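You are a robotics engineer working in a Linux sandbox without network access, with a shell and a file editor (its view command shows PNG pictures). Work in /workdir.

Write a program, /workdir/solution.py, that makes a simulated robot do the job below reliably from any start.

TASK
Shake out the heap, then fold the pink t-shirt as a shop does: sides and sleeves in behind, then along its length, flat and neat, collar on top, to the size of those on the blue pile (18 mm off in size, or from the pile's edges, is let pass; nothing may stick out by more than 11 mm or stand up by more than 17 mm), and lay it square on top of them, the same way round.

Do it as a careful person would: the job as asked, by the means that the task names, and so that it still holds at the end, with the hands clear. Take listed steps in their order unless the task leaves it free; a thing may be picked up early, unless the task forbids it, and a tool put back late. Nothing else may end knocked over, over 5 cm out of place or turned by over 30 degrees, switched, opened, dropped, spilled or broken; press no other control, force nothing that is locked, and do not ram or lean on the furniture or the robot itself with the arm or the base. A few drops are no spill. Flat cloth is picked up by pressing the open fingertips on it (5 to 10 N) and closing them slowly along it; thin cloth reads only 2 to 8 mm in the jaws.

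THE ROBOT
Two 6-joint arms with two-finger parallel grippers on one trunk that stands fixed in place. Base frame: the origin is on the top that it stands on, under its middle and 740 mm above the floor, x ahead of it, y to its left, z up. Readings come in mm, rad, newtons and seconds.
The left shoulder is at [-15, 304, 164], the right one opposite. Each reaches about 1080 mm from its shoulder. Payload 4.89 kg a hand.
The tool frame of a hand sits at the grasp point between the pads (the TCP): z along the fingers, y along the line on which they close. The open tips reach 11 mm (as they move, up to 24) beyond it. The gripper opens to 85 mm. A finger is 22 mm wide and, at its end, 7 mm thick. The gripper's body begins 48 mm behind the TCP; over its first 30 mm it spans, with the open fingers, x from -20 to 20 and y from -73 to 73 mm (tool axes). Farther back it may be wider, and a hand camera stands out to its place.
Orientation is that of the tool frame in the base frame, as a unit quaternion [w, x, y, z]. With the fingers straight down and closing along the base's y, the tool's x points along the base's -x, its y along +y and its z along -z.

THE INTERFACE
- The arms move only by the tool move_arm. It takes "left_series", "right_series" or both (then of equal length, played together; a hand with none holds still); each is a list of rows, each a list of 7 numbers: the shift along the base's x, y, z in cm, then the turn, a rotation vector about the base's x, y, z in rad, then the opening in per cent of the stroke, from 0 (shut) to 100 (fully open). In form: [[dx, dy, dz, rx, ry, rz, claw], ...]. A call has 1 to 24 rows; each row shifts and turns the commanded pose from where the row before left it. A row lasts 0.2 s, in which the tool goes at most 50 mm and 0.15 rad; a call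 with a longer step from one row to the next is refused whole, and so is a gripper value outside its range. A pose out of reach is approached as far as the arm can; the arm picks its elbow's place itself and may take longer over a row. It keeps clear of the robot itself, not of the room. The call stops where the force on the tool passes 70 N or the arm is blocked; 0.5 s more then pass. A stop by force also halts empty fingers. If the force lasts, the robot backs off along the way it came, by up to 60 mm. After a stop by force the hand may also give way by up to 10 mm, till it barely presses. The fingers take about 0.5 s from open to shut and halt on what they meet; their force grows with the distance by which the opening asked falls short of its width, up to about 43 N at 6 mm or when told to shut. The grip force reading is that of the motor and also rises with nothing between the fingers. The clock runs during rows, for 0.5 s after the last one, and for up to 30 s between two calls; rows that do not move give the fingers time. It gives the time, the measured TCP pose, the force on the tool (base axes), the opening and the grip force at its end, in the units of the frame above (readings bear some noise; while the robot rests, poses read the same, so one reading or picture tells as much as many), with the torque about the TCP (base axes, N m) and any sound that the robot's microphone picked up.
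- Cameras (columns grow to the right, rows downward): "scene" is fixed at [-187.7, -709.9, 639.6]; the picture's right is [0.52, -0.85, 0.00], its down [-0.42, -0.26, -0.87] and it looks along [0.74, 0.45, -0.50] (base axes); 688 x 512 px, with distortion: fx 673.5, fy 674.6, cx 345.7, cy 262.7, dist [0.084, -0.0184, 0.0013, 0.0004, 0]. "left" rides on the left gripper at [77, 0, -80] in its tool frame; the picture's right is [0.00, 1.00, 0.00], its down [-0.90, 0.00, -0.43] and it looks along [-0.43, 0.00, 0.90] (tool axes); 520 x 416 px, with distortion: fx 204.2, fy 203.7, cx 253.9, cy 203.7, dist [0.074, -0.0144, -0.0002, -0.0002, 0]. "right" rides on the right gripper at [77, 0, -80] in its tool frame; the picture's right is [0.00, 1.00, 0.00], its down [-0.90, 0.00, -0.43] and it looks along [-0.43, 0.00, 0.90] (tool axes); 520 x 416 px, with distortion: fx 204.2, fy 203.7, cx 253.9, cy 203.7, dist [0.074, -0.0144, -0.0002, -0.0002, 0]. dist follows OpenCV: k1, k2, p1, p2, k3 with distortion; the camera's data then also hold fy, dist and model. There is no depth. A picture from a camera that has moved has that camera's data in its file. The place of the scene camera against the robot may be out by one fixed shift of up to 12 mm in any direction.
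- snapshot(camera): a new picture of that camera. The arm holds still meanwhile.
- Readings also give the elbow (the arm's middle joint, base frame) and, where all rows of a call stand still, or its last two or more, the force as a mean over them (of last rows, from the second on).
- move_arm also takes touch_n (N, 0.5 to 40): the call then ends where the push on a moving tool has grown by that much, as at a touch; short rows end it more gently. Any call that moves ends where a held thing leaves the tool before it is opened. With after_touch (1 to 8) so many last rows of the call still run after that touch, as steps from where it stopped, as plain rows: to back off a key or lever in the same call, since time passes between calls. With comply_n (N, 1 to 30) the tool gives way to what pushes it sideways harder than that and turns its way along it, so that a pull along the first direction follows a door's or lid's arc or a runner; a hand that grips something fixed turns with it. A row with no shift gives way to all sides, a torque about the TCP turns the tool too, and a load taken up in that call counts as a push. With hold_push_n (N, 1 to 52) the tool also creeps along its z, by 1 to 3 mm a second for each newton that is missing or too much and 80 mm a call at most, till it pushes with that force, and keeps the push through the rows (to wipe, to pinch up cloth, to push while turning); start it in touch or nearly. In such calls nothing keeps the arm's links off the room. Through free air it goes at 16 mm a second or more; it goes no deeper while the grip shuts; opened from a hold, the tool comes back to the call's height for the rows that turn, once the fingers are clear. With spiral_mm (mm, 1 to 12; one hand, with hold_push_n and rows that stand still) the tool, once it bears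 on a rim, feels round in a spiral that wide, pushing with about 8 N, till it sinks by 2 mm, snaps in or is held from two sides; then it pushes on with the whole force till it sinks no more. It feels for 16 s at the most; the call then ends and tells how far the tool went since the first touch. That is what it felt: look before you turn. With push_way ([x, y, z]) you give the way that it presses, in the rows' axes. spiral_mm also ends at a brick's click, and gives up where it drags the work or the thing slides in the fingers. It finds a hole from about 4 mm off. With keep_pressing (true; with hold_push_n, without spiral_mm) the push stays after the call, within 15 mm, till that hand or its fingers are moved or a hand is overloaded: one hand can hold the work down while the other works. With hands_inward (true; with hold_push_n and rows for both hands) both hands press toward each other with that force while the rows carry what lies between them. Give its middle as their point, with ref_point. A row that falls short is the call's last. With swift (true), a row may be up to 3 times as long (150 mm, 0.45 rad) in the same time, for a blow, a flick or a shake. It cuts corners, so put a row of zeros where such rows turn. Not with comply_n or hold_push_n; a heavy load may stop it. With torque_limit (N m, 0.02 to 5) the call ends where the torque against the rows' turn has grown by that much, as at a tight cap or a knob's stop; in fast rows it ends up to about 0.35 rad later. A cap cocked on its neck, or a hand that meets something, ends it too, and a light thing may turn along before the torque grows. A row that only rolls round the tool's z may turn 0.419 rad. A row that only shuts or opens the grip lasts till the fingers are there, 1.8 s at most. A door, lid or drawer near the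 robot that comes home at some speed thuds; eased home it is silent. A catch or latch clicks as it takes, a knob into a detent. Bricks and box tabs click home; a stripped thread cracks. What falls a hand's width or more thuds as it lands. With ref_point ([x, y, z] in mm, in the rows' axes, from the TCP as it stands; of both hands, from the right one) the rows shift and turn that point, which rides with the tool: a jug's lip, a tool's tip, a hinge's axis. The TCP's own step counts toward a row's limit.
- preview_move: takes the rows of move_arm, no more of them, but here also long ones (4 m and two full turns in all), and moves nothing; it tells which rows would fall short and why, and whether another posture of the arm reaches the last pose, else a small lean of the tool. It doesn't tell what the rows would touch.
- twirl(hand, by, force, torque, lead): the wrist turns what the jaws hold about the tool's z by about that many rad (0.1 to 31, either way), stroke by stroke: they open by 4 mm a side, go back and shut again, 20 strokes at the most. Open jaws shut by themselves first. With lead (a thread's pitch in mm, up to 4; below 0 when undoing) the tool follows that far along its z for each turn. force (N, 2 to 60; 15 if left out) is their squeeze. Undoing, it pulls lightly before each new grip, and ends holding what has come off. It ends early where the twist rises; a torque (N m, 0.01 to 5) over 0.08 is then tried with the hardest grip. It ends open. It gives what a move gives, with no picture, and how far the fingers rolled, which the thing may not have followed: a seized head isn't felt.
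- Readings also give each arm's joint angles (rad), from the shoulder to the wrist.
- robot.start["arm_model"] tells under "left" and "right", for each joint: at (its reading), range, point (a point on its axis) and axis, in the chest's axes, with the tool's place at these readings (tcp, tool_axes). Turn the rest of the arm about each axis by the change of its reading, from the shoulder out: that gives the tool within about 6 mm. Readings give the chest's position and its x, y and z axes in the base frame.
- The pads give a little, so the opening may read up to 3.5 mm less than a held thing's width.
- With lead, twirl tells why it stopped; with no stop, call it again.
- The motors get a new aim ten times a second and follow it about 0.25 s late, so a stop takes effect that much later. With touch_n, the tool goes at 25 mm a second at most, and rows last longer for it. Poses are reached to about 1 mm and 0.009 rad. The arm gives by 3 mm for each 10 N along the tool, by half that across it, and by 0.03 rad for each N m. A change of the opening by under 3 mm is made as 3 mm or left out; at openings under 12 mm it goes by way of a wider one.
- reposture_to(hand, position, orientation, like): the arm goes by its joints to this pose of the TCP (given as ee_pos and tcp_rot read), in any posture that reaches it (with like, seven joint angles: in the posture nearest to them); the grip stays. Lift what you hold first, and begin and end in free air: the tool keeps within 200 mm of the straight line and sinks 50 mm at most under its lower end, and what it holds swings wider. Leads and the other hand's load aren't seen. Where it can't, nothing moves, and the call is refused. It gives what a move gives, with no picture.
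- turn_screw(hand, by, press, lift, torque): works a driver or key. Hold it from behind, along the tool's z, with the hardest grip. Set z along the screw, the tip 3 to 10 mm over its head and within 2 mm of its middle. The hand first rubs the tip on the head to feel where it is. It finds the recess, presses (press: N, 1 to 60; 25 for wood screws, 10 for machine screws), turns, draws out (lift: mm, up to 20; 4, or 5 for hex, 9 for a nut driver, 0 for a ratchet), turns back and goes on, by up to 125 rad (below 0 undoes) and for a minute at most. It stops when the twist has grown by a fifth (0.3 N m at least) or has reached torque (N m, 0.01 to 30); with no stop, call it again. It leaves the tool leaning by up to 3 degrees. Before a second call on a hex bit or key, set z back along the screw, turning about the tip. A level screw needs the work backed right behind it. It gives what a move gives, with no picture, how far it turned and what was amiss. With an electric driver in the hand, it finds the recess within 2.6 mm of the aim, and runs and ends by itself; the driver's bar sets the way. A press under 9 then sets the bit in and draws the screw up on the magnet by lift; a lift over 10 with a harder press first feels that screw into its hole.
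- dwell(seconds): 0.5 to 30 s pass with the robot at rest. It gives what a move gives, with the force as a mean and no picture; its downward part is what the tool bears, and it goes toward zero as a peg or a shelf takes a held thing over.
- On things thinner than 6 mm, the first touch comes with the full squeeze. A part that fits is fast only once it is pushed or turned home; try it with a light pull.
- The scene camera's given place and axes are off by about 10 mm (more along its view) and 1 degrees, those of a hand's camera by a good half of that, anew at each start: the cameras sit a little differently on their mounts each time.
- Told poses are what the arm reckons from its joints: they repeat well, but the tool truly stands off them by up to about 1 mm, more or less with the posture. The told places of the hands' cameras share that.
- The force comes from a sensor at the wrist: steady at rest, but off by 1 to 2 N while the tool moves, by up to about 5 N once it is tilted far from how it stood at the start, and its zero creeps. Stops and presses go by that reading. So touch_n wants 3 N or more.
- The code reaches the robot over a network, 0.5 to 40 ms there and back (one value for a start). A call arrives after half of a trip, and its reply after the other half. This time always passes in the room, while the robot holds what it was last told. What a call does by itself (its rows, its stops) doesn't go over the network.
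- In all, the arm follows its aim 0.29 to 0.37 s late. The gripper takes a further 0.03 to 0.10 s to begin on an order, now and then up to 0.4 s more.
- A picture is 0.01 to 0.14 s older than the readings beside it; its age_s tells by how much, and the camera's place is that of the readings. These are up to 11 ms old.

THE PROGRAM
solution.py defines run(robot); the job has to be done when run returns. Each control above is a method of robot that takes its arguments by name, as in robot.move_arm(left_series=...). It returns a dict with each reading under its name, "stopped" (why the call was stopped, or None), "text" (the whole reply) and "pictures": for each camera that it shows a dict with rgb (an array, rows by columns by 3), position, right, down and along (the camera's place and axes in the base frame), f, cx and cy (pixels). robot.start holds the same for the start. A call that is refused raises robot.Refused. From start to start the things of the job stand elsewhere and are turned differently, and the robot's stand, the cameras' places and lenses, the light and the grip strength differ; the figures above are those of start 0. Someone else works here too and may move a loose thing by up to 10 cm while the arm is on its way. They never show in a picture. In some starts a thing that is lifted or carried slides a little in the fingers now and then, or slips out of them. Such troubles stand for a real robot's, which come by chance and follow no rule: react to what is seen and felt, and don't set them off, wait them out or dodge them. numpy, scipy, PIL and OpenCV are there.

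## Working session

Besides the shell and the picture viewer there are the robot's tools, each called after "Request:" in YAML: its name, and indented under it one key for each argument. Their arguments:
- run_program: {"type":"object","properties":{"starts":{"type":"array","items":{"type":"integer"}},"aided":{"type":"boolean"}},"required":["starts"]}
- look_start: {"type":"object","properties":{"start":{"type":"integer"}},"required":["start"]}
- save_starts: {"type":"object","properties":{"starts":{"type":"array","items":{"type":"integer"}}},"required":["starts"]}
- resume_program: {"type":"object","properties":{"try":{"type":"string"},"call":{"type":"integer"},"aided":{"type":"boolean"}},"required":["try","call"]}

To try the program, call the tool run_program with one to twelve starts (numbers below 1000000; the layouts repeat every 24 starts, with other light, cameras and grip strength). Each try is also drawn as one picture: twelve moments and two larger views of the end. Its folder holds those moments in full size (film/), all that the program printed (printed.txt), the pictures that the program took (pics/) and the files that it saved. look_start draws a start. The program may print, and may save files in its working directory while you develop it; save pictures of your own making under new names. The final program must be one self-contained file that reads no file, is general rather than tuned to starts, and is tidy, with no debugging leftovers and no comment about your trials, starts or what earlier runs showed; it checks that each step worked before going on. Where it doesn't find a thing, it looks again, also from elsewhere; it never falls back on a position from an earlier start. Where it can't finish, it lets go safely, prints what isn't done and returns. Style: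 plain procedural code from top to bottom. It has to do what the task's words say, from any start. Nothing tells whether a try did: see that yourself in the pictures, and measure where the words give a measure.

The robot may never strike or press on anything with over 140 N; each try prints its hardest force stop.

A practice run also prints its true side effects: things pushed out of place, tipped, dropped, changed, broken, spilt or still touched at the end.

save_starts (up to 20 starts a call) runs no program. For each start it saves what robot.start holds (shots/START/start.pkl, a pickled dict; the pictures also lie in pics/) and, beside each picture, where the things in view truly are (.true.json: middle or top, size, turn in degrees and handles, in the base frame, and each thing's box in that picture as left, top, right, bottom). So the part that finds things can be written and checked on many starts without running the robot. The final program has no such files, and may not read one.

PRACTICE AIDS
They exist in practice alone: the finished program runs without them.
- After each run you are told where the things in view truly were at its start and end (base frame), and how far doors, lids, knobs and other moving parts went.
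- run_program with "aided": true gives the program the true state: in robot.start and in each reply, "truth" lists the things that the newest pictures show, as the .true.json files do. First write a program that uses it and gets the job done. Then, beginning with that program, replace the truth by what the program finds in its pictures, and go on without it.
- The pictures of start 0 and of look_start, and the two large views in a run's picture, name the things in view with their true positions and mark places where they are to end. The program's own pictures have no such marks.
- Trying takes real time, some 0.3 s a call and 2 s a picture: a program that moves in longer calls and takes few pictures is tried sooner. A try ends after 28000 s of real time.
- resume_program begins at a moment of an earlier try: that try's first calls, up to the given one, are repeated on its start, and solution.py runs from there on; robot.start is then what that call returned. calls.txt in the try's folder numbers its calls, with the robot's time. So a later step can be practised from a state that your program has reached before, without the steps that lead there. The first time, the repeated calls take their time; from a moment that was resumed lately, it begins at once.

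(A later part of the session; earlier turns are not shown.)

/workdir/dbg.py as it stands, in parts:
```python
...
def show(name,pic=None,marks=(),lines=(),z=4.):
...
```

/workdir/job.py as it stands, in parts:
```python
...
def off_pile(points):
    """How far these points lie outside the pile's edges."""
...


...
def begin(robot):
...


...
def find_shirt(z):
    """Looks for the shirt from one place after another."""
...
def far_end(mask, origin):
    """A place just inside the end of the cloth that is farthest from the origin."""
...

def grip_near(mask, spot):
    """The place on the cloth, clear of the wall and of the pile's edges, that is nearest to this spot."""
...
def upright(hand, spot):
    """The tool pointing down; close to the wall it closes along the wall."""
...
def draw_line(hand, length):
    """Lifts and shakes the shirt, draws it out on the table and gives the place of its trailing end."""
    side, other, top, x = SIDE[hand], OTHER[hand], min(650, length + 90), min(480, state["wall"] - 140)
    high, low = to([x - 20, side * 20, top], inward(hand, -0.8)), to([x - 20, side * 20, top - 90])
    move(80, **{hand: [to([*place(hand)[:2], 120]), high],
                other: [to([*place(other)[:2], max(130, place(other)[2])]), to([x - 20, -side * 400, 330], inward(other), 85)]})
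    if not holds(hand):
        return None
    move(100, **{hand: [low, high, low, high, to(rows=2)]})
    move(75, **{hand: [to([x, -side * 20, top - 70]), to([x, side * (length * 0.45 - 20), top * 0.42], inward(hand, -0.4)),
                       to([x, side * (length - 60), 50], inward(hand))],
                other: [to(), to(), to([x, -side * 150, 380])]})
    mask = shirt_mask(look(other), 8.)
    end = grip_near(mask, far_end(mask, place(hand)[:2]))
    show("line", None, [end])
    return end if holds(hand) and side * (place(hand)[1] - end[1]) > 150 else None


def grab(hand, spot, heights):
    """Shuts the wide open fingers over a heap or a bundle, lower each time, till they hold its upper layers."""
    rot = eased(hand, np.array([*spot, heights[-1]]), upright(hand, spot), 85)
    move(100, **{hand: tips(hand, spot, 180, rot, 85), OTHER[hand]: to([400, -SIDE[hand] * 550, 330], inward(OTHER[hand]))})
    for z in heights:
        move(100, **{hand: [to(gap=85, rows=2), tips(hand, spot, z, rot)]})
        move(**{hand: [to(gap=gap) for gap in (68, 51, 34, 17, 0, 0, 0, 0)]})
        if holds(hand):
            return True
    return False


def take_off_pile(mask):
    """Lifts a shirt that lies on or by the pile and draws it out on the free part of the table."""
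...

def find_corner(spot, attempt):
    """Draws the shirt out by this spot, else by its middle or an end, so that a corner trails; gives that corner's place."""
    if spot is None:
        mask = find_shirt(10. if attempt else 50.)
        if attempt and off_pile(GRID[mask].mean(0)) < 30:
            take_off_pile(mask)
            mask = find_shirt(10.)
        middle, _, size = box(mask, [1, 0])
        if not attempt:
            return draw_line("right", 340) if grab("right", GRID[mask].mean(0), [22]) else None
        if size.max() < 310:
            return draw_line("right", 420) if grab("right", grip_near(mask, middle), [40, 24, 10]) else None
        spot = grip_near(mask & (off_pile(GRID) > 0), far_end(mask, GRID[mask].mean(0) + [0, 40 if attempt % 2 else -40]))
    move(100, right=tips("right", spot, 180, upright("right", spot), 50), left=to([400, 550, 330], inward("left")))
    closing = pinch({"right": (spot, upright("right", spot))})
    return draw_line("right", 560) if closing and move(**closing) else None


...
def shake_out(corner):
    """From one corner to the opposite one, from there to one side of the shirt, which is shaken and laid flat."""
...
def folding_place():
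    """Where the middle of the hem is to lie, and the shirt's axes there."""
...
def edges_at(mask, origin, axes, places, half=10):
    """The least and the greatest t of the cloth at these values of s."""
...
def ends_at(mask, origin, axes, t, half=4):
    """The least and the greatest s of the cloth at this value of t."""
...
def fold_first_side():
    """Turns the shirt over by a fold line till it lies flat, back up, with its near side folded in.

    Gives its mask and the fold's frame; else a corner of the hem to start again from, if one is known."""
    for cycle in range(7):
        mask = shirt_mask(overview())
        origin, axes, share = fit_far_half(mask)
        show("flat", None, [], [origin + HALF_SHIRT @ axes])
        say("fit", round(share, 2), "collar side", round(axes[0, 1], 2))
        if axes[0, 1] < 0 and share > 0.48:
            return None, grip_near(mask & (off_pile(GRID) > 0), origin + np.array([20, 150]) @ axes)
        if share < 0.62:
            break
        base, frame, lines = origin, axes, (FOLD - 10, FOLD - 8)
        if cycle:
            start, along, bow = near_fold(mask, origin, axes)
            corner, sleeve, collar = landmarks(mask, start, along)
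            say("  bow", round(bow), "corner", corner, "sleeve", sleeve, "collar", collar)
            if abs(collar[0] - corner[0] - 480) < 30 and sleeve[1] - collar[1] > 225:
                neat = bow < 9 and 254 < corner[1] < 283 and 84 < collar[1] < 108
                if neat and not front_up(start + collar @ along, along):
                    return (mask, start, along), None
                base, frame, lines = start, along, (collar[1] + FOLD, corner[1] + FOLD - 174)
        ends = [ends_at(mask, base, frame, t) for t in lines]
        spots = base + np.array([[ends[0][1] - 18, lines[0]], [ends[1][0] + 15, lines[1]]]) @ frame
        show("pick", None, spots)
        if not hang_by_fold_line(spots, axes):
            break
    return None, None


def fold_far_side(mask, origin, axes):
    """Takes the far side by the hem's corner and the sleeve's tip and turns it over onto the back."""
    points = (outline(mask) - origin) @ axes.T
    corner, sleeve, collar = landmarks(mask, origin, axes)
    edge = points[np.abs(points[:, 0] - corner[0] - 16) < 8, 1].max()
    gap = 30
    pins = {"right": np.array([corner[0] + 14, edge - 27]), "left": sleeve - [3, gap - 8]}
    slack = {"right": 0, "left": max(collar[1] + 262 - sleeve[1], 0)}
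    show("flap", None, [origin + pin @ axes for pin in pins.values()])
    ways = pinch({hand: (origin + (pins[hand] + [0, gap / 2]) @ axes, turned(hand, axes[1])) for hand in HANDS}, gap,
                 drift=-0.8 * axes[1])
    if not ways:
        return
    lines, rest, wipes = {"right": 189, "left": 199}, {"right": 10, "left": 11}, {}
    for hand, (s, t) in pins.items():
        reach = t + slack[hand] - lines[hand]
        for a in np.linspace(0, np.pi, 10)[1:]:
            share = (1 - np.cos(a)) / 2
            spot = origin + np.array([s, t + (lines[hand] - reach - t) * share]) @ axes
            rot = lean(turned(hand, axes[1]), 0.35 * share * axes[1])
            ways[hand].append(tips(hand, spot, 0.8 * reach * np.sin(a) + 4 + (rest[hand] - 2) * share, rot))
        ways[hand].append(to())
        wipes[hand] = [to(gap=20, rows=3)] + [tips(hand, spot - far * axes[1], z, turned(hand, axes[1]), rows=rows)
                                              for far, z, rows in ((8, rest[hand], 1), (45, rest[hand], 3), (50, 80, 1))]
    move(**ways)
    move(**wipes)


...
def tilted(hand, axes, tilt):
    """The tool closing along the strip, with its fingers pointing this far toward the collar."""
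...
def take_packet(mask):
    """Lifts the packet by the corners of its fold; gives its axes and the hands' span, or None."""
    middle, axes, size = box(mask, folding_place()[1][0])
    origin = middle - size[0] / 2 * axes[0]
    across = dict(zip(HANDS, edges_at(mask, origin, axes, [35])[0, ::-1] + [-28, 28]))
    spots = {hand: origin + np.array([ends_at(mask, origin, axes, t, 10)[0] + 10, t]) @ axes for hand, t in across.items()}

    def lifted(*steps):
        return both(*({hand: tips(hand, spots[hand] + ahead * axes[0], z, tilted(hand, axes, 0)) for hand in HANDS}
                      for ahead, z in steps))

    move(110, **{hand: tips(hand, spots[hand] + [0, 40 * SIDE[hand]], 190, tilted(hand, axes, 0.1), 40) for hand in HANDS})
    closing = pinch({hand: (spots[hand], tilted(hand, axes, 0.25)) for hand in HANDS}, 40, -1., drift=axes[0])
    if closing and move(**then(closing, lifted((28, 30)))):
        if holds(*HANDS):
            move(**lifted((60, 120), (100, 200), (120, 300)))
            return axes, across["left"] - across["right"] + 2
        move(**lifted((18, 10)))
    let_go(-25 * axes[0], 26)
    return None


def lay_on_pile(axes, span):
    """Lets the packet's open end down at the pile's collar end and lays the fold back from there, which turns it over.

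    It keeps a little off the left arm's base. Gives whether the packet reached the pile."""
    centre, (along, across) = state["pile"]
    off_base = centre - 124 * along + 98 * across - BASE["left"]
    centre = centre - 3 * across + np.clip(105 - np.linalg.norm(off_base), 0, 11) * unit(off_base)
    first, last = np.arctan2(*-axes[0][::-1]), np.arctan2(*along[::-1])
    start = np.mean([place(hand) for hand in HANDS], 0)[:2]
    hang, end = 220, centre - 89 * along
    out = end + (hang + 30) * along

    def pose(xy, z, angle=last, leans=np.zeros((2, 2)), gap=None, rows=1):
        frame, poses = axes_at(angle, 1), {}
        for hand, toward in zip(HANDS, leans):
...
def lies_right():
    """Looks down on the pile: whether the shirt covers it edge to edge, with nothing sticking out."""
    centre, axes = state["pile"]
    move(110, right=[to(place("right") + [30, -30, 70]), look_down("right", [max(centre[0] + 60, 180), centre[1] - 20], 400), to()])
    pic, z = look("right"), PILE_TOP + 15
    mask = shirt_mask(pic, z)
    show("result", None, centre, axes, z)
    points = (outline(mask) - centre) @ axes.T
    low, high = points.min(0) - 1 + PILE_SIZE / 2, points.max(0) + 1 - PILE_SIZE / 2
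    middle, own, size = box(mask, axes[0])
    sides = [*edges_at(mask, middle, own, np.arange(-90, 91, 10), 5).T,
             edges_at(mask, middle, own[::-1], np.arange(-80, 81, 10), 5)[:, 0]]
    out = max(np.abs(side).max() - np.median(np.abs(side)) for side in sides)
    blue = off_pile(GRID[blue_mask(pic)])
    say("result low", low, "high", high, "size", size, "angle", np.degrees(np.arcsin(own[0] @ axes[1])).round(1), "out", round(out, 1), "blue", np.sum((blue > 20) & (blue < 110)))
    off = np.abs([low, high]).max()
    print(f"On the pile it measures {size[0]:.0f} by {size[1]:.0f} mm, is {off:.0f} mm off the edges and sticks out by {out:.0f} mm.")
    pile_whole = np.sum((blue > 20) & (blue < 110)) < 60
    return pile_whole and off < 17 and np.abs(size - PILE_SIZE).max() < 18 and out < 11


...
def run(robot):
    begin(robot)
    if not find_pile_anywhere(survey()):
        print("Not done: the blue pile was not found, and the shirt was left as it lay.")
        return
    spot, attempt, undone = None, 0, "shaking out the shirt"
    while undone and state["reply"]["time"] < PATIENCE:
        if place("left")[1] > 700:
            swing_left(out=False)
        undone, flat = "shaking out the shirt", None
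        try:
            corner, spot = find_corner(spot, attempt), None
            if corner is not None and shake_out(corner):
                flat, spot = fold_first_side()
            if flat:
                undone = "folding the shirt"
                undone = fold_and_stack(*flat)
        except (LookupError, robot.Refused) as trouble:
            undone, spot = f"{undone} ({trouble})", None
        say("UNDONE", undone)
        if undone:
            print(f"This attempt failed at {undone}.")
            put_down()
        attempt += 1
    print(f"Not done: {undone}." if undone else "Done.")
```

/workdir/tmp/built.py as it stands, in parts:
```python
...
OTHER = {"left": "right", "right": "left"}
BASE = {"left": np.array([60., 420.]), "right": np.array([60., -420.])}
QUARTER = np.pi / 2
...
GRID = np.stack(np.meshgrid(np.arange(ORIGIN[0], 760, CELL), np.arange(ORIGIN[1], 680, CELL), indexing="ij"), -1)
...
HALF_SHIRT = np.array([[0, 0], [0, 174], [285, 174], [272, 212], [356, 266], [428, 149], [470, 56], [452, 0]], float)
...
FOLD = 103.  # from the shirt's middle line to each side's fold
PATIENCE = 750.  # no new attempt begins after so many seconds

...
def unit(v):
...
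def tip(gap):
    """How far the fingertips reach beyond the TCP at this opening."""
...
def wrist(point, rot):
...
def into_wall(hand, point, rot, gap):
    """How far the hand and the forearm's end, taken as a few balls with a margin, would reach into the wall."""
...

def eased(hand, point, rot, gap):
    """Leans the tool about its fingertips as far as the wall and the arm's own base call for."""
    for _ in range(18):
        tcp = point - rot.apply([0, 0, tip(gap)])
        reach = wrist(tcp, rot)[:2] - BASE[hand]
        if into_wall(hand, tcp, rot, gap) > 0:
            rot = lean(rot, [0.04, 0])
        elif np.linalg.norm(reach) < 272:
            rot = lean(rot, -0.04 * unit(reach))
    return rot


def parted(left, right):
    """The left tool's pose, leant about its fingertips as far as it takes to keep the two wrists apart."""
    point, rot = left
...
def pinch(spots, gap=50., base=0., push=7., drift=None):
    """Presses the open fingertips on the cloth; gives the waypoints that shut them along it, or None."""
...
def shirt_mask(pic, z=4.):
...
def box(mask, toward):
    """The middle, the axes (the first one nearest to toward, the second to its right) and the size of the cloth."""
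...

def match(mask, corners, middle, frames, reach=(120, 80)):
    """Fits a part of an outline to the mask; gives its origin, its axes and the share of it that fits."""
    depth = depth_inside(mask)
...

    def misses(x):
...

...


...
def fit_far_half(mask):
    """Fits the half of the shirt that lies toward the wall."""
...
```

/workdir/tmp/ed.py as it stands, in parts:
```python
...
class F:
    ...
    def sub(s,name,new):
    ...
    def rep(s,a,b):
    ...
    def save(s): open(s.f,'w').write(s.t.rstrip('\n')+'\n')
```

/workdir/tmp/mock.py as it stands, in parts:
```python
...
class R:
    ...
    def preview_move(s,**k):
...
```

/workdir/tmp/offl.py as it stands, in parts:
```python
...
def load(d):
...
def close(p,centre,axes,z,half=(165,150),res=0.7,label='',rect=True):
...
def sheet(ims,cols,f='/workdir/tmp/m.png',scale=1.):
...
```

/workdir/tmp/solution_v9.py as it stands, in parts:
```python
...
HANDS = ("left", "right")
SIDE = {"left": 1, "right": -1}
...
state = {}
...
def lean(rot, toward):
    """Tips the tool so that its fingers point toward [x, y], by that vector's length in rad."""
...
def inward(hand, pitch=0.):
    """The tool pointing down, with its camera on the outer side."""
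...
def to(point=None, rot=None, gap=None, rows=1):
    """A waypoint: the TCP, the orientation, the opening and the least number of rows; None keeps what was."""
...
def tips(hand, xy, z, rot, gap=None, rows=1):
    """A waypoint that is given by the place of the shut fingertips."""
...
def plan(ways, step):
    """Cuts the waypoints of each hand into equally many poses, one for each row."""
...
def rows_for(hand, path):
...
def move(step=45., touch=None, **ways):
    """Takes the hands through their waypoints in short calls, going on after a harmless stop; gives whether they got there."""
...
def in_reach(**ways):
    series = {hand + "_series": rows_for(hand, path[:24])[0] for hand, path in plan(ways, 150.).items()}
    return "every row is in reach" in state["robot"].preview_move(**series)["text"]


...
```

View /workdir/tmp/m.png

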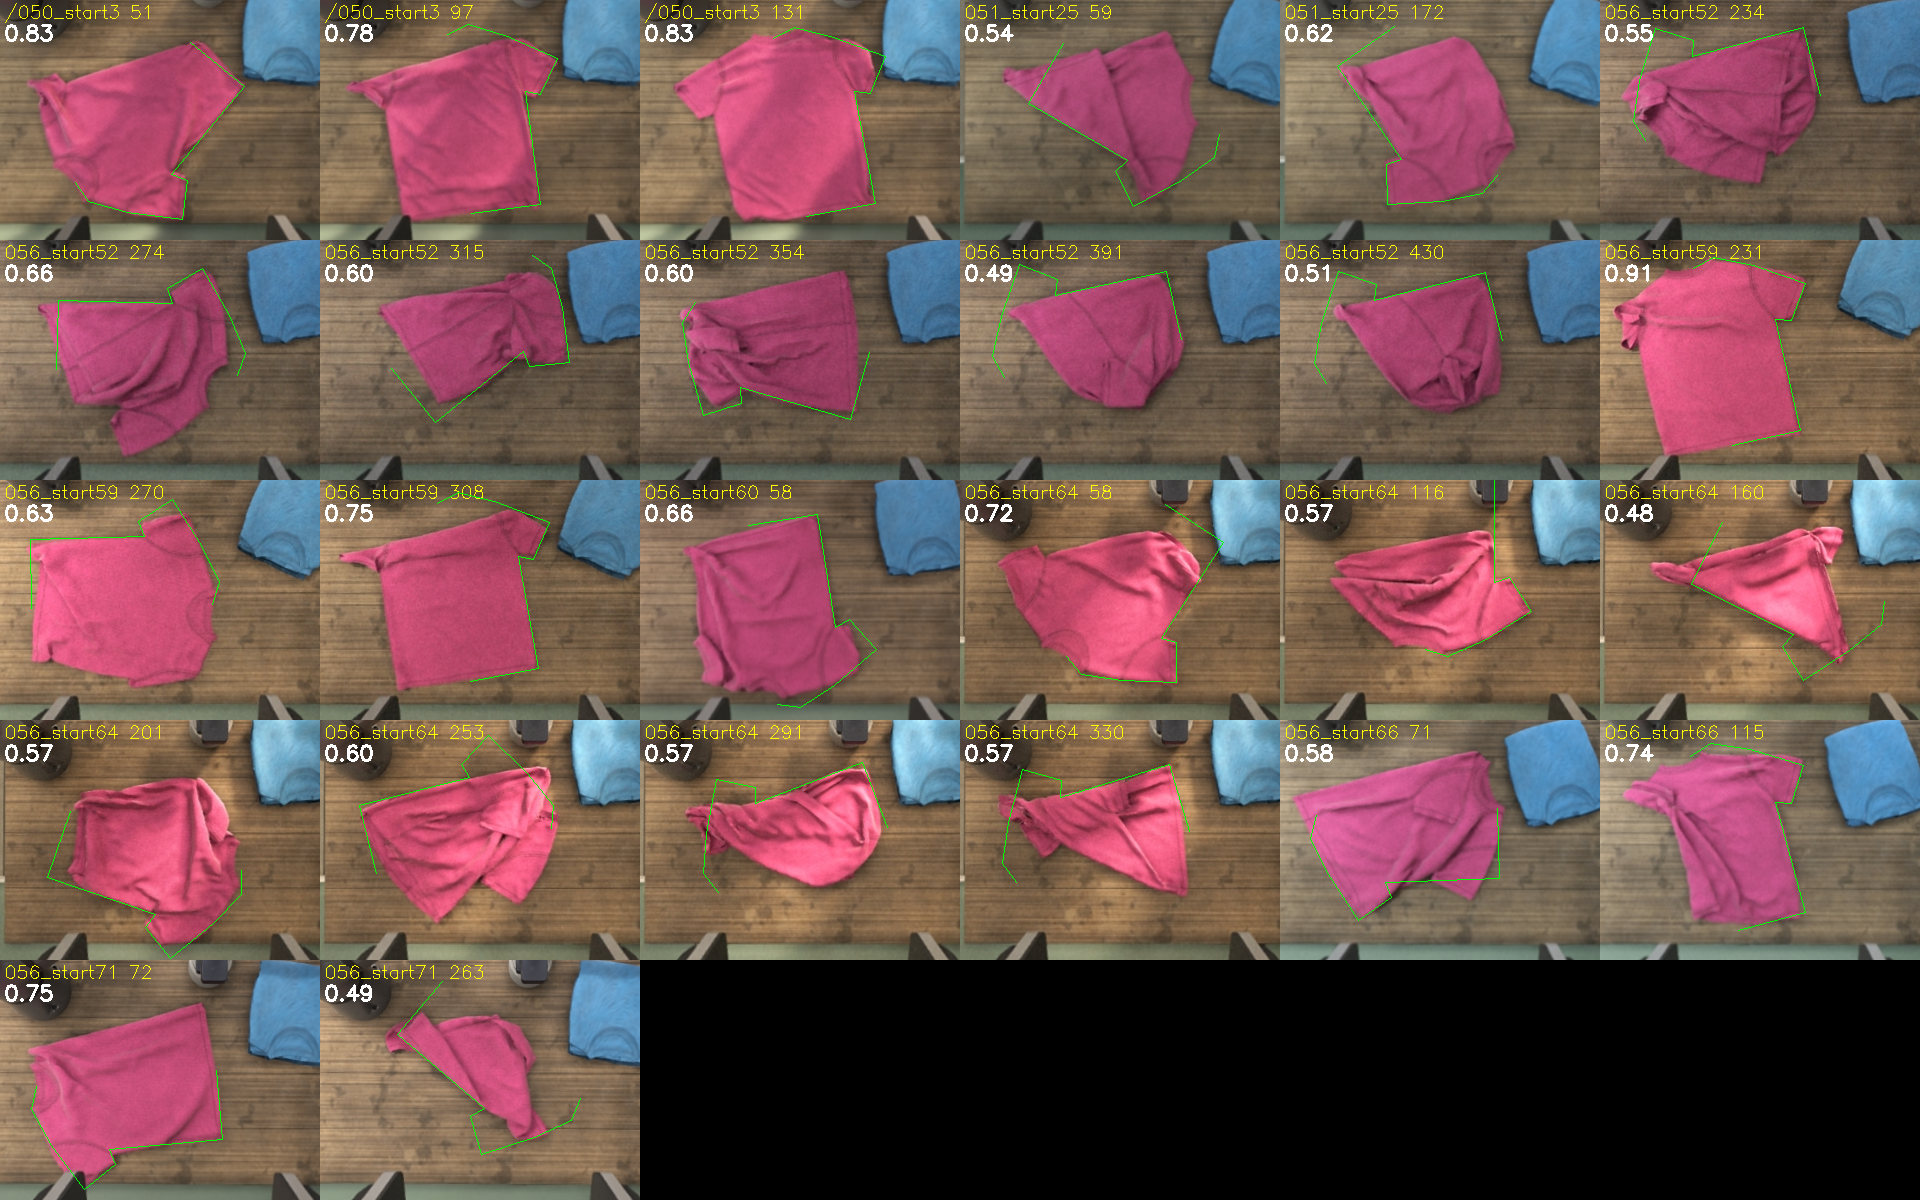

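```bash
cd /workdir; cat tmp/build.py; cat dbg.py | head -60; cat tmp/ed.py; cd tmp; cat > s9.py <<'E'
from offl import *
ims=[]
for s,ns in ((64,(378,388,403)),(71,range(135,160)),(71,range(338,380)),(71,range(440,465))):
    pics=load(f'/workdir/runs/056_start{s}')
    for p in pics:
        if p['n'] in ns and p['hand']=='right' and p['position'][2]>300:
            m=shirt_mask(p,10.); mid,ax,size=box(m,[0,1]); print(s,p['n'],mid,ax[0]*100,size, folding_place()[0])
            if s==71 and size[0]<300 and 338<p['n']<380: pickle.dump(m,open('/workdir/tmp/packet71.pkl','wb'))
            ims.append(close(p,np.array([240,-140.]),np.eye(2),8.,(280,330),1.5,f"{s} {p['n']}",False))
sheet(ims,4)
E
python3 s9.py
```

```text
import re,sys
t=open('/workdir/core.py').read()+'\n\n'+open('/workdir/job.py').read().replace('from core import *\n','').lstrip('\n')
for n in('note','show','snap','say'):
    t=re.sub(r'^def '+n+r'\(.*?\n\n\n','',t,flags=re.S|re.M,count=1)
t=''.join(l for l in t.splitlines(True) if not re.match(r'\s*(show|note|say|snap)\(',l))
open(sys.argv[1],'w').write(t)
import core, os, re, time, pickle, cv2, numpy as np
from core import *
np.set_printoptions(precision=1,suppress=True,linewidth=220)
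D={'t0':time.time(),'n':0,'truth':None}
def start_no():
    m=re.search(r'start(\d+)',os.getcwd()); return int(m.group(1)) if m else 0
def log(*a):
    with open('log.txt','a') as f: print(*a,file=f)
def note(o):
    s=f"[{time.time()-D['t0']:.0f}s t={o['time']}]"
    for h in HANDS: s+=f" {h[0].upper()}{np.round(o[h+'_ee_pos']).astype(int)} F{np.array(o[h+'_contact_force'])} w{o[h+'_width']} g{o[h+'_finger_force']}"
    ex=[l for l in o['text'].split('\n') if not l.startswith(('time','left_','right_','chest','left joints allow','right joints allow','stops so far'))]
    log(s,ex or '')
    if ex: print(o['time'],[e[:150] for e in ex])
core.note=note
def look(hand):
    o=state['robot'].snapshot(camera=hand); D['truth']=o.get('truth')
    pic=o['pictures'][hand]; pic['hand']=hand
    D['n']+=1; D['prev']=D.get('pic'); D['pic']=pic
    pickle.dump((pic,D['truth'],{k:v for k,v in state.items() if k not in('robot',)}),open(f"p{D['n']:02d}.pkl",'wb'))
    t=truth()
    if t: log('TRUTH',D['n'],{k:np.round(v,2).tolist() for k,v in t.items() if k not in('box','name','corners')})
    return pic
core.look=look
def truth():
    for x in D['truth'] or []:
        if x['name'].startswith('pink'): return x
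def snap(name):
    ims=[state['robot'].snapshot(camera=c)['pictures'][c]['rgb'][:,:,::-1] for c in ('left','right')]
    cv2.imwrite(f"s{D['n']:02d}_{name}.png",np.hstack(ims))
core.snap=snap
def show(name,pic=None,marks=(),lines=(),z=4.):
    if name=='hang':
        return cv2.imwrite(f"s{D['n']:02d}_hang.png",np.hstack([p['rgb'][:,:,::-1] for p in (D['prev'],D['pic'])]))
    pic=pic or D['pic']
    if name=='face':
        if truth():
            C,D_=np.array(truth()['own_corners'])[2:,:2]; print('   truly front',bool((C-D_)@lines[1]>0))
        return close_up(name,pic,marks,lines,3,(100,100),0.7)
    if name in('strip','packet','result'):
        if truth(): print('   top',truth()['top_z'])
        return close_up(name,pic,marks,lines[::-1],z,(140,270)) if name=='strip' else close_up(name,pic,marks,lines,z)
    im=from_above(pic,pic['rgb'][:,:,::-1].copy(),z)
    px=lambda q:(int((q[1]-ORIGIN[1])/CELL),int((q[0]-ORIGIN[0])/CELL))
    for q in marks: cv2.drawMarker(im,px(q),(0,255,255),0,9)
    for l in lines: cv2.polylines(im,[np.array([px(q) for q in l])],True,(0,255,0),1)
    t=truth()
    if t:
        for k,q in zip('ABCDn',t['own_corners']+[t['neck']]): cv2.putText(im,k,(px(q)[0]-4,px(q)[1]+4),0,0.4,(255,255,255),1)
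    cv2.putText(im,f"s{start_no()} {name}",(4,im.shape[0]-60),0,0.6,(0,255,255),1)
    cv2.imwrite(f"o{D['n']:02d}_{name}.png",im[30:-45,50:-50])
core.show=show

def restore(robot,f,n=20):
    begin(robot); st=pickle.load(open(f,'rb'))[2]; state['mount']=st['mount']; state['wall']=st['wall']; D['n']=n
    c,a=pickle.load(open('/workdir/tmp/piles.pkl','rb'))[start_no()%24]; state['pile']=st.get('pile',(np.array(c[:2]),axes_at(a,1)))
def close_up(name,pic,centre,axes,z,half=(170,160),res=0.7):
    G=centre+np.stack(np.meshgrid(np.arange(-half[0],half[0],res),np.arange(-half[1],half[1],res),indexing='ij'),-1)@axes
    im=from_above(pic,pic['rgb'][:,:,::-1].copy(),z,G); px=lambda q:(int((q[1]+half[1])/res),int((q[0]+half[0])/res))
    if name=='result': cv2.rectangle(im,px([-122,-107.5]),px([122,107.5]),(0,255,255),1)
import re
class F:
    def __init__(s,f): s.f=f; s.t=open(f).read()
    def sub(s,name,new):
        m=re.search(r'^def '+name+r'\(.*?(?=^def |^[A-Z_]+ = |\Z)',s.t,re.S|re.M); assert m,name
        s.t=s.t[:m.start()]+(new.strip('\n')+'\n\n\n' if new else '')+s.t[m.end():]
    def rep(s,a,b):
        assert s.t.count(a)==1,(s.t.count(a),a); s.t=s.t.replace(a,b)
    def save(s): open(s.f,'w').write(s.t.rstrip('\n')+'\n')
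64 378 [ 312.8 -147.2] [-21.5  97.7] [491.  346.7] [ 321. -380.]
64 388 [ 203.  -176.6] [-27.4  96.2] [496.4 189.1] [ 321. -380.]
64 403 [155.1 -47.8] [-31.   95.1] [258.  216.5] [ 321. -380.]
71 138 [ 225.9 -193.8] [-27.1  96.3] [496.8 202.5] [ 321. -410.]
71 155 [189.3 -62.3] [-24.7  96.9] [258.  204.5] [ 321. -410.]
71 346 [ 219.9 -197. ] [-23.9  97.1] [489.5 199.5] [ 321. -410.]
71 362 [190.3 -68.1] [-20.3  97.9] [252.2 203.5] [ 321. -410.]
71 369 [190.7 -68.1] [-20.3  97.9] [252.2 203.5] [ 321. -410.]
71 375 [190.3 -68.7] [-19.9  98. ] [251.7 203.7] [ 321. -410.]
71 448 [ 236.6 -192.4] [-24.3  97. ] [496.8 198.9] [ 321. -410.]
71 463 [205.2 -57.8] [-23.8  97.1] [255.9 201.6] [ 321. -410.]
```

View /workdir/tmp/m.png

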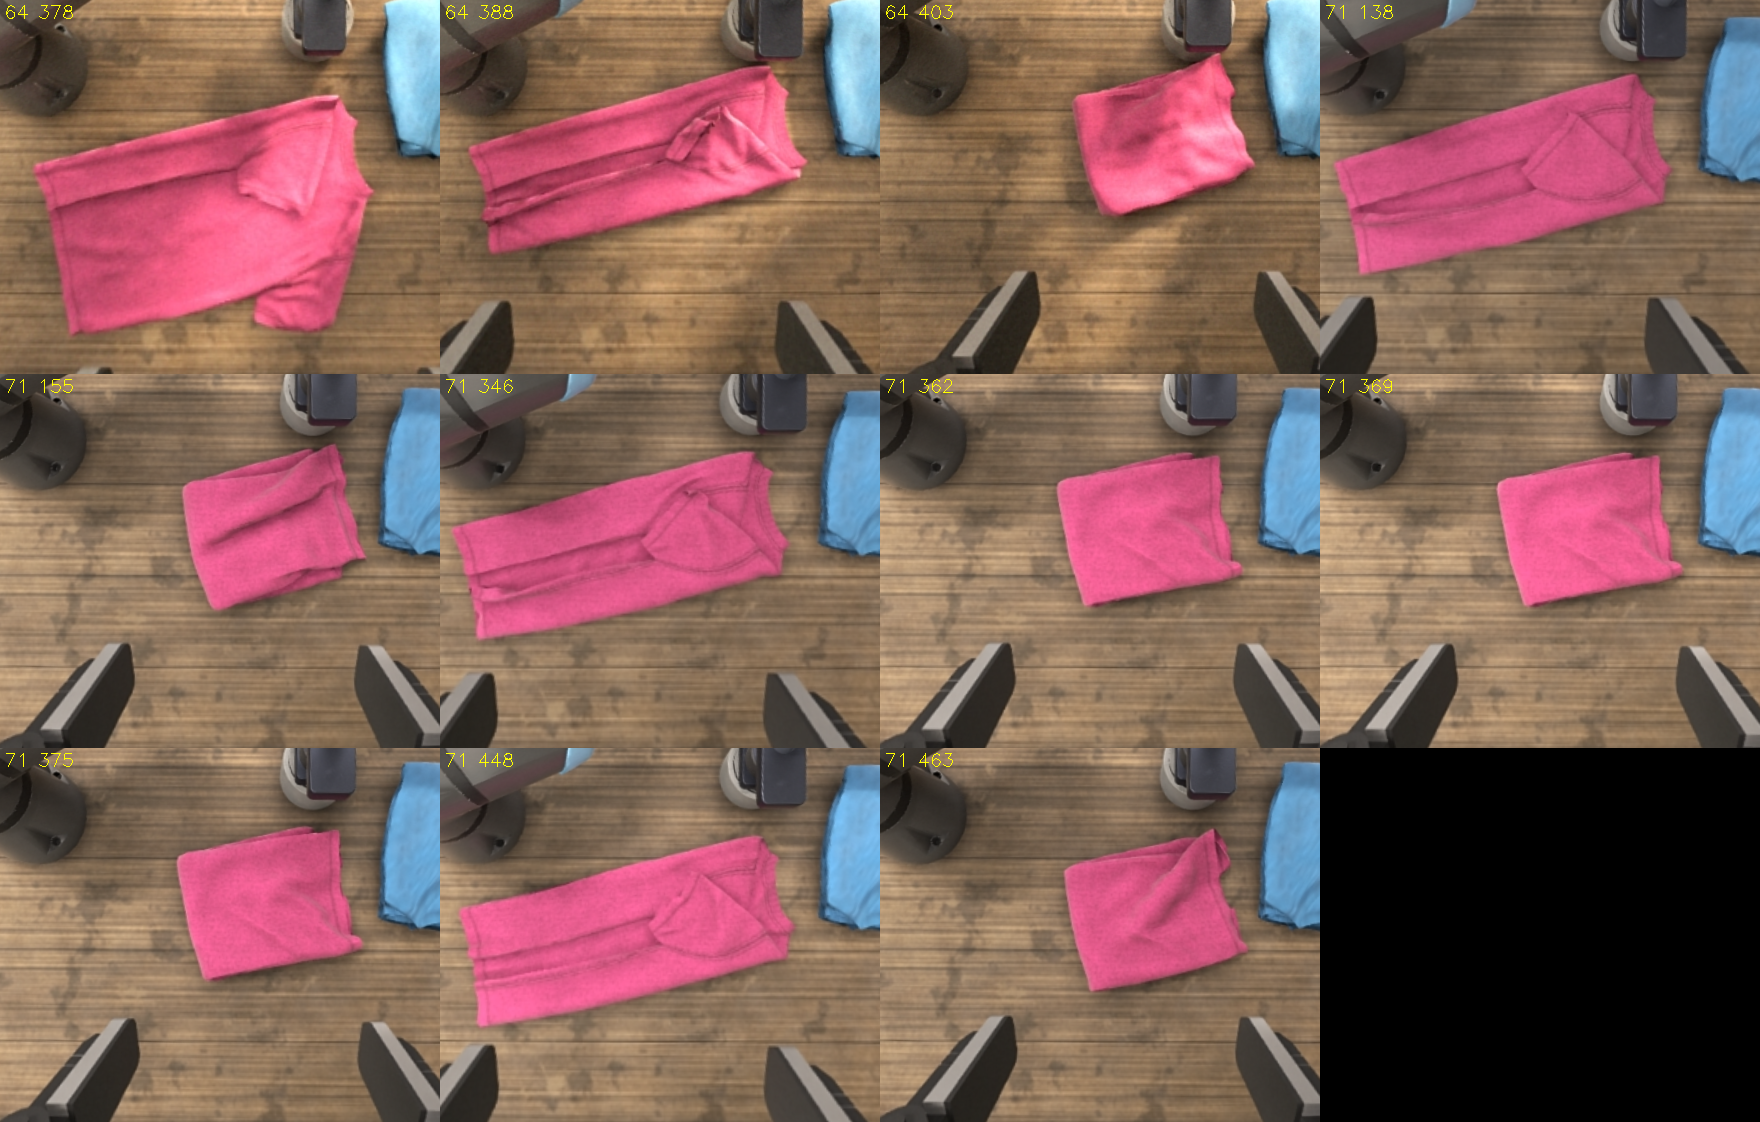

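```bash
cd /workdir; cp solution.py tmp/solution_v9.py; cat > solution.py <<'E'
import sys; sys.path.insert(0,'/workdir')
import pickle, dbg, core
from job import *
def why(**ways):
    series = {hand + "_series": rows_for(hand, path[:24])[0] for hand, path in plan(ways, 150.).items()}
    return state["robot"].preview_move(**series)["text"]
def run(robot):
    begin(robot); state.update(pickle.load(open('/workdir/runs/056_start71/cal.pkl','rb')))
    axes=folding_place()[1]
    move(110,left=to([400,450,350],inward('left'),0),right=tips('right',[240,0],200,tilted('right',axes,-0.15),0))
    for a in (0,0.15,0.3):
      for z in (24,90):
        row=[]
        for y in (-80,-40,0,40,80):
            lo,hi=40,200
            for _ in range(5):
                m=(lo+hi)/2; rot=lean(tilted('right',axes,-0.15),-a*axes[1])
                if in_reach(right=[tips('right',[240,y],z,rot),tips('right',[m,y],z,rot)]): hi=m
                else: lo=m
            row.append(hi)
        print('lean',a,'z',z,row)
    mask=pickle.load(open('/workdir/tmp/packet71.pkl','rb'))
    middle, axes, size = box(mask, folding_place()[1][0])
    origin = middle - size[0] / 2 * axes[0]
    across = dict(zip(HANDS, edges_at(mask, origin, axes, [35])[0, ::-1] + [-28, 28]))
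    spots = {hand: origin + np.array([ends_at(mask, origin, axes, t, 10)[0] + 10, t]) @ axes for hand, t in across.items()}
    print(spots)
    move(110, **{hand: tips(hand, spots[hand] + [0, 40 * SIDE[hand]], 190, tilted(hand, axes, 0.1), 40) for hand in HANDS})
    for name,rl,rr in (('plain',0,0),('l.05',0.05,0),('l.1',0.1,0),('l.2',0.2,0),('r.1',0,0.1)):
      for tl,tr in ((0.25,0.25),(0.1,0.25),(0.0,0.25),(0.1,0.1),(0.25,0.1)):
        rots={'left':lean(tilted('left',axes,tl),-rl*axes[1]),'right':lean(tilted('right',axes,tr),rr*axes[1])}
        t=why(**{h:[tips(h,spots[h],z,rots[h],40) for z in (70,26,0)] for h in HANDS})
        print(name,tl,tr,'OK' if 'every row is in reach' in t else t[:260].replace('\n',' '))
E
```

```text
(no output)
```

Request:
run_program:
  starts: [23]

```text
start 23: the program ran to its end; ended at 13 s after 178 calls; force stops 0; side effects: none; picture: runs/057_start23/film.png
truly, at the start (base frame, mm): pink t-shirt middle [326.0, -318.0, 35.0], its own corners (two of the hem, then the upper outer ends) [[247.0, -331.0, 2.0], [317.0, -297.0, 1.0], [364.0, -411.0, 1.0], [251.0, -260.0, 3.0]], the middle of its top edge [428.0, -349.0, 2.0], 17% lying open
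truly, at the end (base frame, mm): pink t-shirt middle [326.0, -318.0, 35.0], its own corners (two of the hem, then the upper outer ends) [[247.0, -331.0, 2.0], [317.0, -297.0, 1.0], [364.0, -411.0, 1.0], [251.0, -260.0, 3.0]], the middle of its top edge [428.0, -349.0, 2.0], 17% lying open; folded blue t-shirt middle [125.0, 201.0, 10.0], turned -97.0 degrees
lean 0 z 24 [55.0, 60.0, 105.0, 50.0, 45.0]
lean 0 z 90 [45.0, 45.0, 90.0, 45.0, 45.0]
lean 0.15 z 24 [45.0, 55.0, 85.0, 50.0, 45.0]
lean 0.15 z 90 [45.0, 45.0, 70.0, 45.0, 45.0]
lean 0.3 z 24 [45.0, 55.0, 65.0, 50.0, 45.0]
lean 0.3 z 90 [45.0, 45.0, 45.0, 45.0, 45.0]
{'left': array([ 284.2, -162.4]), 'right': array([ 143.8, -194.9])}
plain 0.25 0.25 left hand would fall short: row 1 (row 1: the arm would meet the other arm; short by 34.0 mm and 0.07 rad; another posture of the arm reaches the last pose) right hand would fall short: row 1 (row 1: the arm would meet the other arm; short by 33.0 mm and 0.035
plain 0.1 0.25 OK
plain 0.0 0.25 OK
plain 0.1 0.1 OK
plain 0.25 0.1 left hand would fall short: row 1, 2, 3 (row 1: the arm would meet the other arm; short by 32.0 mm and 0.052 rad; another posture of the arm reaches the last pose)
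l.05 0.25 0.25 left hand would fall short: row 1 (row 1: the arm would meet the other arm; short by 23.0 mm and 0.035 rad; another posture of the arm reaches the last pose) right hand would fall short: row 1 (row 1: the arm would meet the other arm; short by 22.0 mm and 0.03
l.05 0.1 0.25 OK
l.05 0.0 0.25 OK
l.05 0.1 0.1 OK
l.05 0.25 0.1 OK
l.1 0.25 0.25 left hand would fall short: row 1, 2, 3 (row 1: the arm would meet the other arm; short by 21.0 mm and 0.035 rad; another posture of the arm reaches the last pose)
l.1 0.1 0.25 OK
l.1 0.0 0.25 OK
l.1 0.1 0.1 OK
l.1 0.25 0.1 OK
l.2 0.25 0.25 OK
l.2 0.1 0.25 OK
l.2 0.0 0.25 OK
l.2 0.1 0.1 OK
l.2 0.25 0.1 OK
r.1 0.25 0.25 left hand would fall short: row 1, 2, 3 (row 1: the arm would meet the other arm; short by 24.0 mm and 0.035 rad; another posture of the arm reaches the last pose)
r.1 0.1 0.25 OK
r.1 0.0 0.25 OK
r.1 0.1 0.1 OK
r.1 0.25 0.1 OK
```

```bash
cd /workdir; cp tmp/solution_v9.py solution.py; cat runs/057_start23/printed.txt
```

```text
lean 0 z 24 [55.0, 60.0, 105.0, 50.0, 45.0]
lean 0 z 90 [45.0, 45.0, 90.0, 45.0, 45.0]
lean 0.15 z 24 [45.0, 55.0, 85.0, 50.0, 45.0]
lean 0.15 z 90 [45.0, 45.0, 70.0, 45.0, 45.0]
lean 0.3 z 24 [45.0, 55.0, 65.0, 50.0, 45.0]
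lean 0.3 z 90 [45.0, 45.0, 45.0, 45.0, 45.0]
{'left': array([ 284.2, -162.4]), 'right': array([ 143.8, -194.9])}
plain 0.25 0.25 left hand would fall short: row 1 (row 1: the arm would meet the other arm; short by 34.0 mm and 0.07 rad; another posture of the arm reaches the last pose) right hand would fall short: row 1 (row 1: the arm would meet the other arm; short by 33.0 mm and 0.035
plain 0.1 0.25 OK
plain 0.0 0.25 OK
plain 0.1 0.1 OK
plain 0.25 0.1 left hand would fall short: row 1, 2, 3 (row 1: the arm would meet the other arm; short by 32.0 mm and 0.052 rad; another posture of the arm reaches the last pose)
l.05 0.25 0.25 left hand would fall short: row 1 (row 1: the arm would meet the other arm; short by 23.0 mm and 0.035 rad; another posture of the arm reaches the last pose) right hand would fall short: row 1 (row 1: the arm would meet the other arm; short by 22.0 mm and 0.03
l.05 0.1 0.25 OK
l.05 0.0 0.25 OK
l.05 0.1 0.1 OK
l.05 0.25 0.1 OK
l.1 0.25 0.25 left hand would fall short: row 1, 2, 3 (row 1: the arm would meet the other arm; short by 21.0 mm and 0.035 rad; another posture of the arm reaches the last pose)
l.1 0.1 0.25 OK
l.1 0.0 0.25 OK
l.1 0.1 0.1 OK
l.1 0.25 0.1 OK
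l.2 0.25 0.25 OK
l.2 0.1 0.25 OK
l.2 0.0 0.25 OK
l.2 0.1 0.1 OK
l.2 0.25 0.1 OK
r.1 0.25 0.25 left hand would fall short: row 1, 2, 3 (row 1: the arm would meet the other arm; short by 24.0 mm and 0.035 rad; another posture of the arm reaches the last pose)
r.1 0.1 0.25 OK
r.1 0.0 0.25 OK
r.1 0.1 0.1 OK
r.1 0.25 0.1 OK
```

```bash
cd /workdir; cat > tmp/e10.py <<'E'
import sys; sys.path.insert(0,'/workdir/tmp')
from ed import F
c=F('/workdir/core.py')
c.rep('PATIENCE = 750.','PATIENCE = 1000.')
c.sub('eased','''
def eased(hand, point, rot, gap):
    """Leans the tool about its fingertips as far as the wall, the arm's own base and the trunk call for."""
    for _ in range(18):
        tcp = point - rot.apply([0, 0, tip(gap)])
        reach = wrist(tcp, rot)[:2] - BASE[hand]
        if into_wall(hand, tcp, rot, gap) > 0:
            rot = lean(rot, [0.04, 0])
        elif np.linalg.norm(reach) < 272:
            rot = lean(rot, -0.04 * unit(reach))
        elif np.linalg.norm((tcp + rot.apply([80, 0, -88]))[:2]) < 42:
            rot = lean(rot, [-0.04, 0])
    return rot
''')
c.sub('fit_far_half','''
def fit_half(mask, turns, reach):
    """Fits one half of the shirt; at no turn it is the half that lies toward the wall."""
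    frames = [(-side * QUARTER + turn, side) for side in (1, -1) for turn in turns]
    return match(mask, np.vstack([[0, 50], HALF_SHIRT[1:-1]]), np.array([240., 0]), frames, reach)
''')
c.rep('def match(mask, corners, middle, frames, reach=(120, 80)):','def match(mask, corners, middle, frames, reach):')
c.save()
j=F('/workdir/job.py')
j.rep('''def grab(hand, spot, heights):''','''def hover(hand, spot, rot, gap):
    """Brings the hand over the spot, and the other one out of its way."""
    move(100, **{hand: tips(hand, spot, 180, rot, gap), OTHER[hand]: to([400, -SIDE[hand] * 550, 330], inward(OTHER[hand]))})


def grab(hand, spot, heights):''')
j.rep('''    move(100, **{hand: tips(hand, spot, 180, rot, 85), OTHER[hand]: to([400, -SIDE[hand] * 550, 330], inward(OTHER[hand]))})
''','''    hover(hand, spot, rot, 85)
''')
j.sub('find_corner','''
def find_corner(attempt):
    """The place of a corner for the left hand: a sleeve that lies open, or what trails when the shirt is drawn out.

    A spread shirt is taken by its sleeve and by its hem in turn, so that a failure is not simply repeated."""
    mask = find_shirt(10. if attempt else 50.)
    if not attempt:
        return draw_line("right", 340) if grab("right", GRID[mask].mean(0), [22]) else None
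    if off_pile(GRID[mask].mean(0)) < 30:
        take_off_pile(mask)
        mask = find_shirt(10.)
    middle, _, size = box(mask, [1, 0])
    if size.max() < 310:
        return draw_line("right", 420) if grab("right", grip_near(mask, middle), [40, 24, 10]) else None
    origin, axes, share = fit_half(mask, np.arange(0, 2 * np.pi, 0.07), (96, 96))
    known = share > 0.61
    spots = origin + np.array([[345, 250], [14, 160]]) @ axes if known else [far_end(mask, GRID[mask].mean(0) - [130, 0])] * 2
    sleeve, hem = (grip_near(mask & (off_pile(GRID) > 0), spot) for spot in spots)
    show("again", None, [sleeve, hem])
    if attempt % 2 == known and np.linalg.norm(sleeve - BASE["left"]) < 860:
        hover("left", sleeve, upright("left", sleeve), 55)
        return sleeve
    hover("right", hem, upright("right", hem), 50)
    closing = pinch({"right": (hem, upright("right", hem))})
    return draw_line("right", 560) if closing and move(**closing) else None
''')
j.rep('''    Gives its mask and the fold's frame; else a corner of the hem to start again from, if one is known."""''',
      '''    Gives its mask and the fold's frame, or None."""''')
j.rep('fit_far_half(mask)','fit_half(mask, np.arange(-0.6, 0.71, 0.05), (120, 80))')
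j.rep('''        if axes[0, 1] < 0 and share > 0.48:
            return None, grip_near(mask & (off_pile(GRID) > 0), origin + np.array([20, 150]) @ axes)
        if share < 0.62:
''','''        if axes[0, 1] < 0 or share < 0.62:
''')
j.rep('return (mask, start, along), None','return mask, start, along')
j.rep('''            break
    return None, None''','''            break
    return None''')
j.rep('{"right": 189, "left": 199}','{"right": 188, "left": 194}')
j.rep('''    closing = pinch({hand: (spots[hand], tilted(hand, axes, 0.25)) for hand in HANDS}, 40, -1., drift=axes[0])
''','''    for tilt in (0.25, 0.17, 0.08):
        rots = {"left": tilted("left", axes, tilt), "right": tilted("right", axes, 0.25)}
        if in_reach(**{hand: [tips(hand, spots[hand], z, rots[hand], 40) for z in (70, 26, 0)] for hand in HANDS}):
            break
    closing = pinch({hand: (spots[hand], rots[hand]) for hand in HANDS}, 40, -1., drift=axes[0])
''')
j.rep('centre - 3 * across + np.clip(105 - np.linalg.norm(off_base), 0, 11)','centre - 2 * across + np.clip(111 - np.linalg.norm(off_base), 0, 19)')
j.rep('''    mask = shirt_mask(pic, z)
    show("result"''','''    mask = cv2.erode(np.uint8(shirt_mask(pic, z)), cv2.getStructuringElement(cv2.MORPH_CROSS, (3, 3))) > 0  # without the blur
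    show("result"''')
j.rep('off < 17 and','off < 18 and')
j.rep('''    spot, attempt, undone = None, 0, "shaking out the shirt"''','''    attempt, undone = 0, "shaking out the shirt"''')
j.rep('''        undone, flat = "shaking out the shirt", None
        try:
            corner, spot = find_corner(spot, attempt), None
            if corner is not None and shake_out(corner):
                flat, spot = fold_first_side()
''','''        undone = "shaking out the shirt"
        try:
            corner = find_corner(attempt)
            flat = corner is not None and shake_out(corner) and fold_first_side()
''')
j.rep('''undone, spot = f"{undone} ({trouble})", None''','''undone = f"{undone} ({trouble})"''')
j.save()
E
python3 tmp/e10.py && python3 tmp/build.py tmp/built.py && cat tmp/mock.py
```

```text
import sys,glob,pickle,time,numpy as np
sys.path.insert(0,'/workdir/tmp'); import built
from scipy.spatial.transform import Rotation as Rot
class R:
    class Refused(Exception): pass
    def __init__(s,d):
        s.p=[pickle.load(open(f,'rb'))[0] for f in sorted(glob.glob(d+'/p*.pkl'))]; s.t=0; s.calls=0
        s.pose={'left':[np.array([557.,-64,307]),built.down(),85.],'right':[np.array([471.,-649,270]),built.down(),85.]}
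    def reply(s):
        o={'time':s.t,'stopped':None,'text':''}
        for h,(p,r,g) in s.pose.items():
            q=r.as_quat(); o.update({h+'_ee_pos':p.tolist(),h+'_tcp_rot':[q[3],*q[:3]],h+'_width':max(g,3.),h+'_contact_force':[0,0,7. if p[2]<35 else 0]})
        return o
    def dwell(s,seconds): s.t+=seconds; return s.reply()
    def preview_move(s,**k):
        assert len({len(v) for v in k.values()})==1; return {'text':'every row is in reach'}
    def move_arm(s,swift=False,touch_n=None,**k):
        assert len({len(v) for v in k.values()})==1
        for name,rows in k.items():
            P=s.pose[name[:-7]]; assert 1<=len(rows)<=24
            for r in rows:
                assert np.linalg.norm(r[:3])<=(15 if swift else 5) and np.linalg.norm(r[3:6])<=(0.45 if swift else 0.15),r
                P[0]=P[0]+10*np.array(r[:3]); P[1]=Rot.from_rotvec(r[3:6])*P[1]; P[2]=r[6]*.85
        s.t+=0.2*len(rows)+0.5; s.calls+=1
        if '-v' in sys.argv: print(round(s.t,1),len(rows),{h:(P[0].round(),round(P[2])) for h,P in s.pose.items()})
        return s.reply()
    def snapshot(s,camera):
        p=s.p.pop(0); assert p['hand']==camera,(camera,len(s.p)); return {'pictures':{camera:p}}
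for d in sys.argv[1:]:
    if d=='-v': continue
    r=R(d); t=time.time(); built.run(r); print(d,r.t,r.calls,len(r.p),time.time()-t)
```

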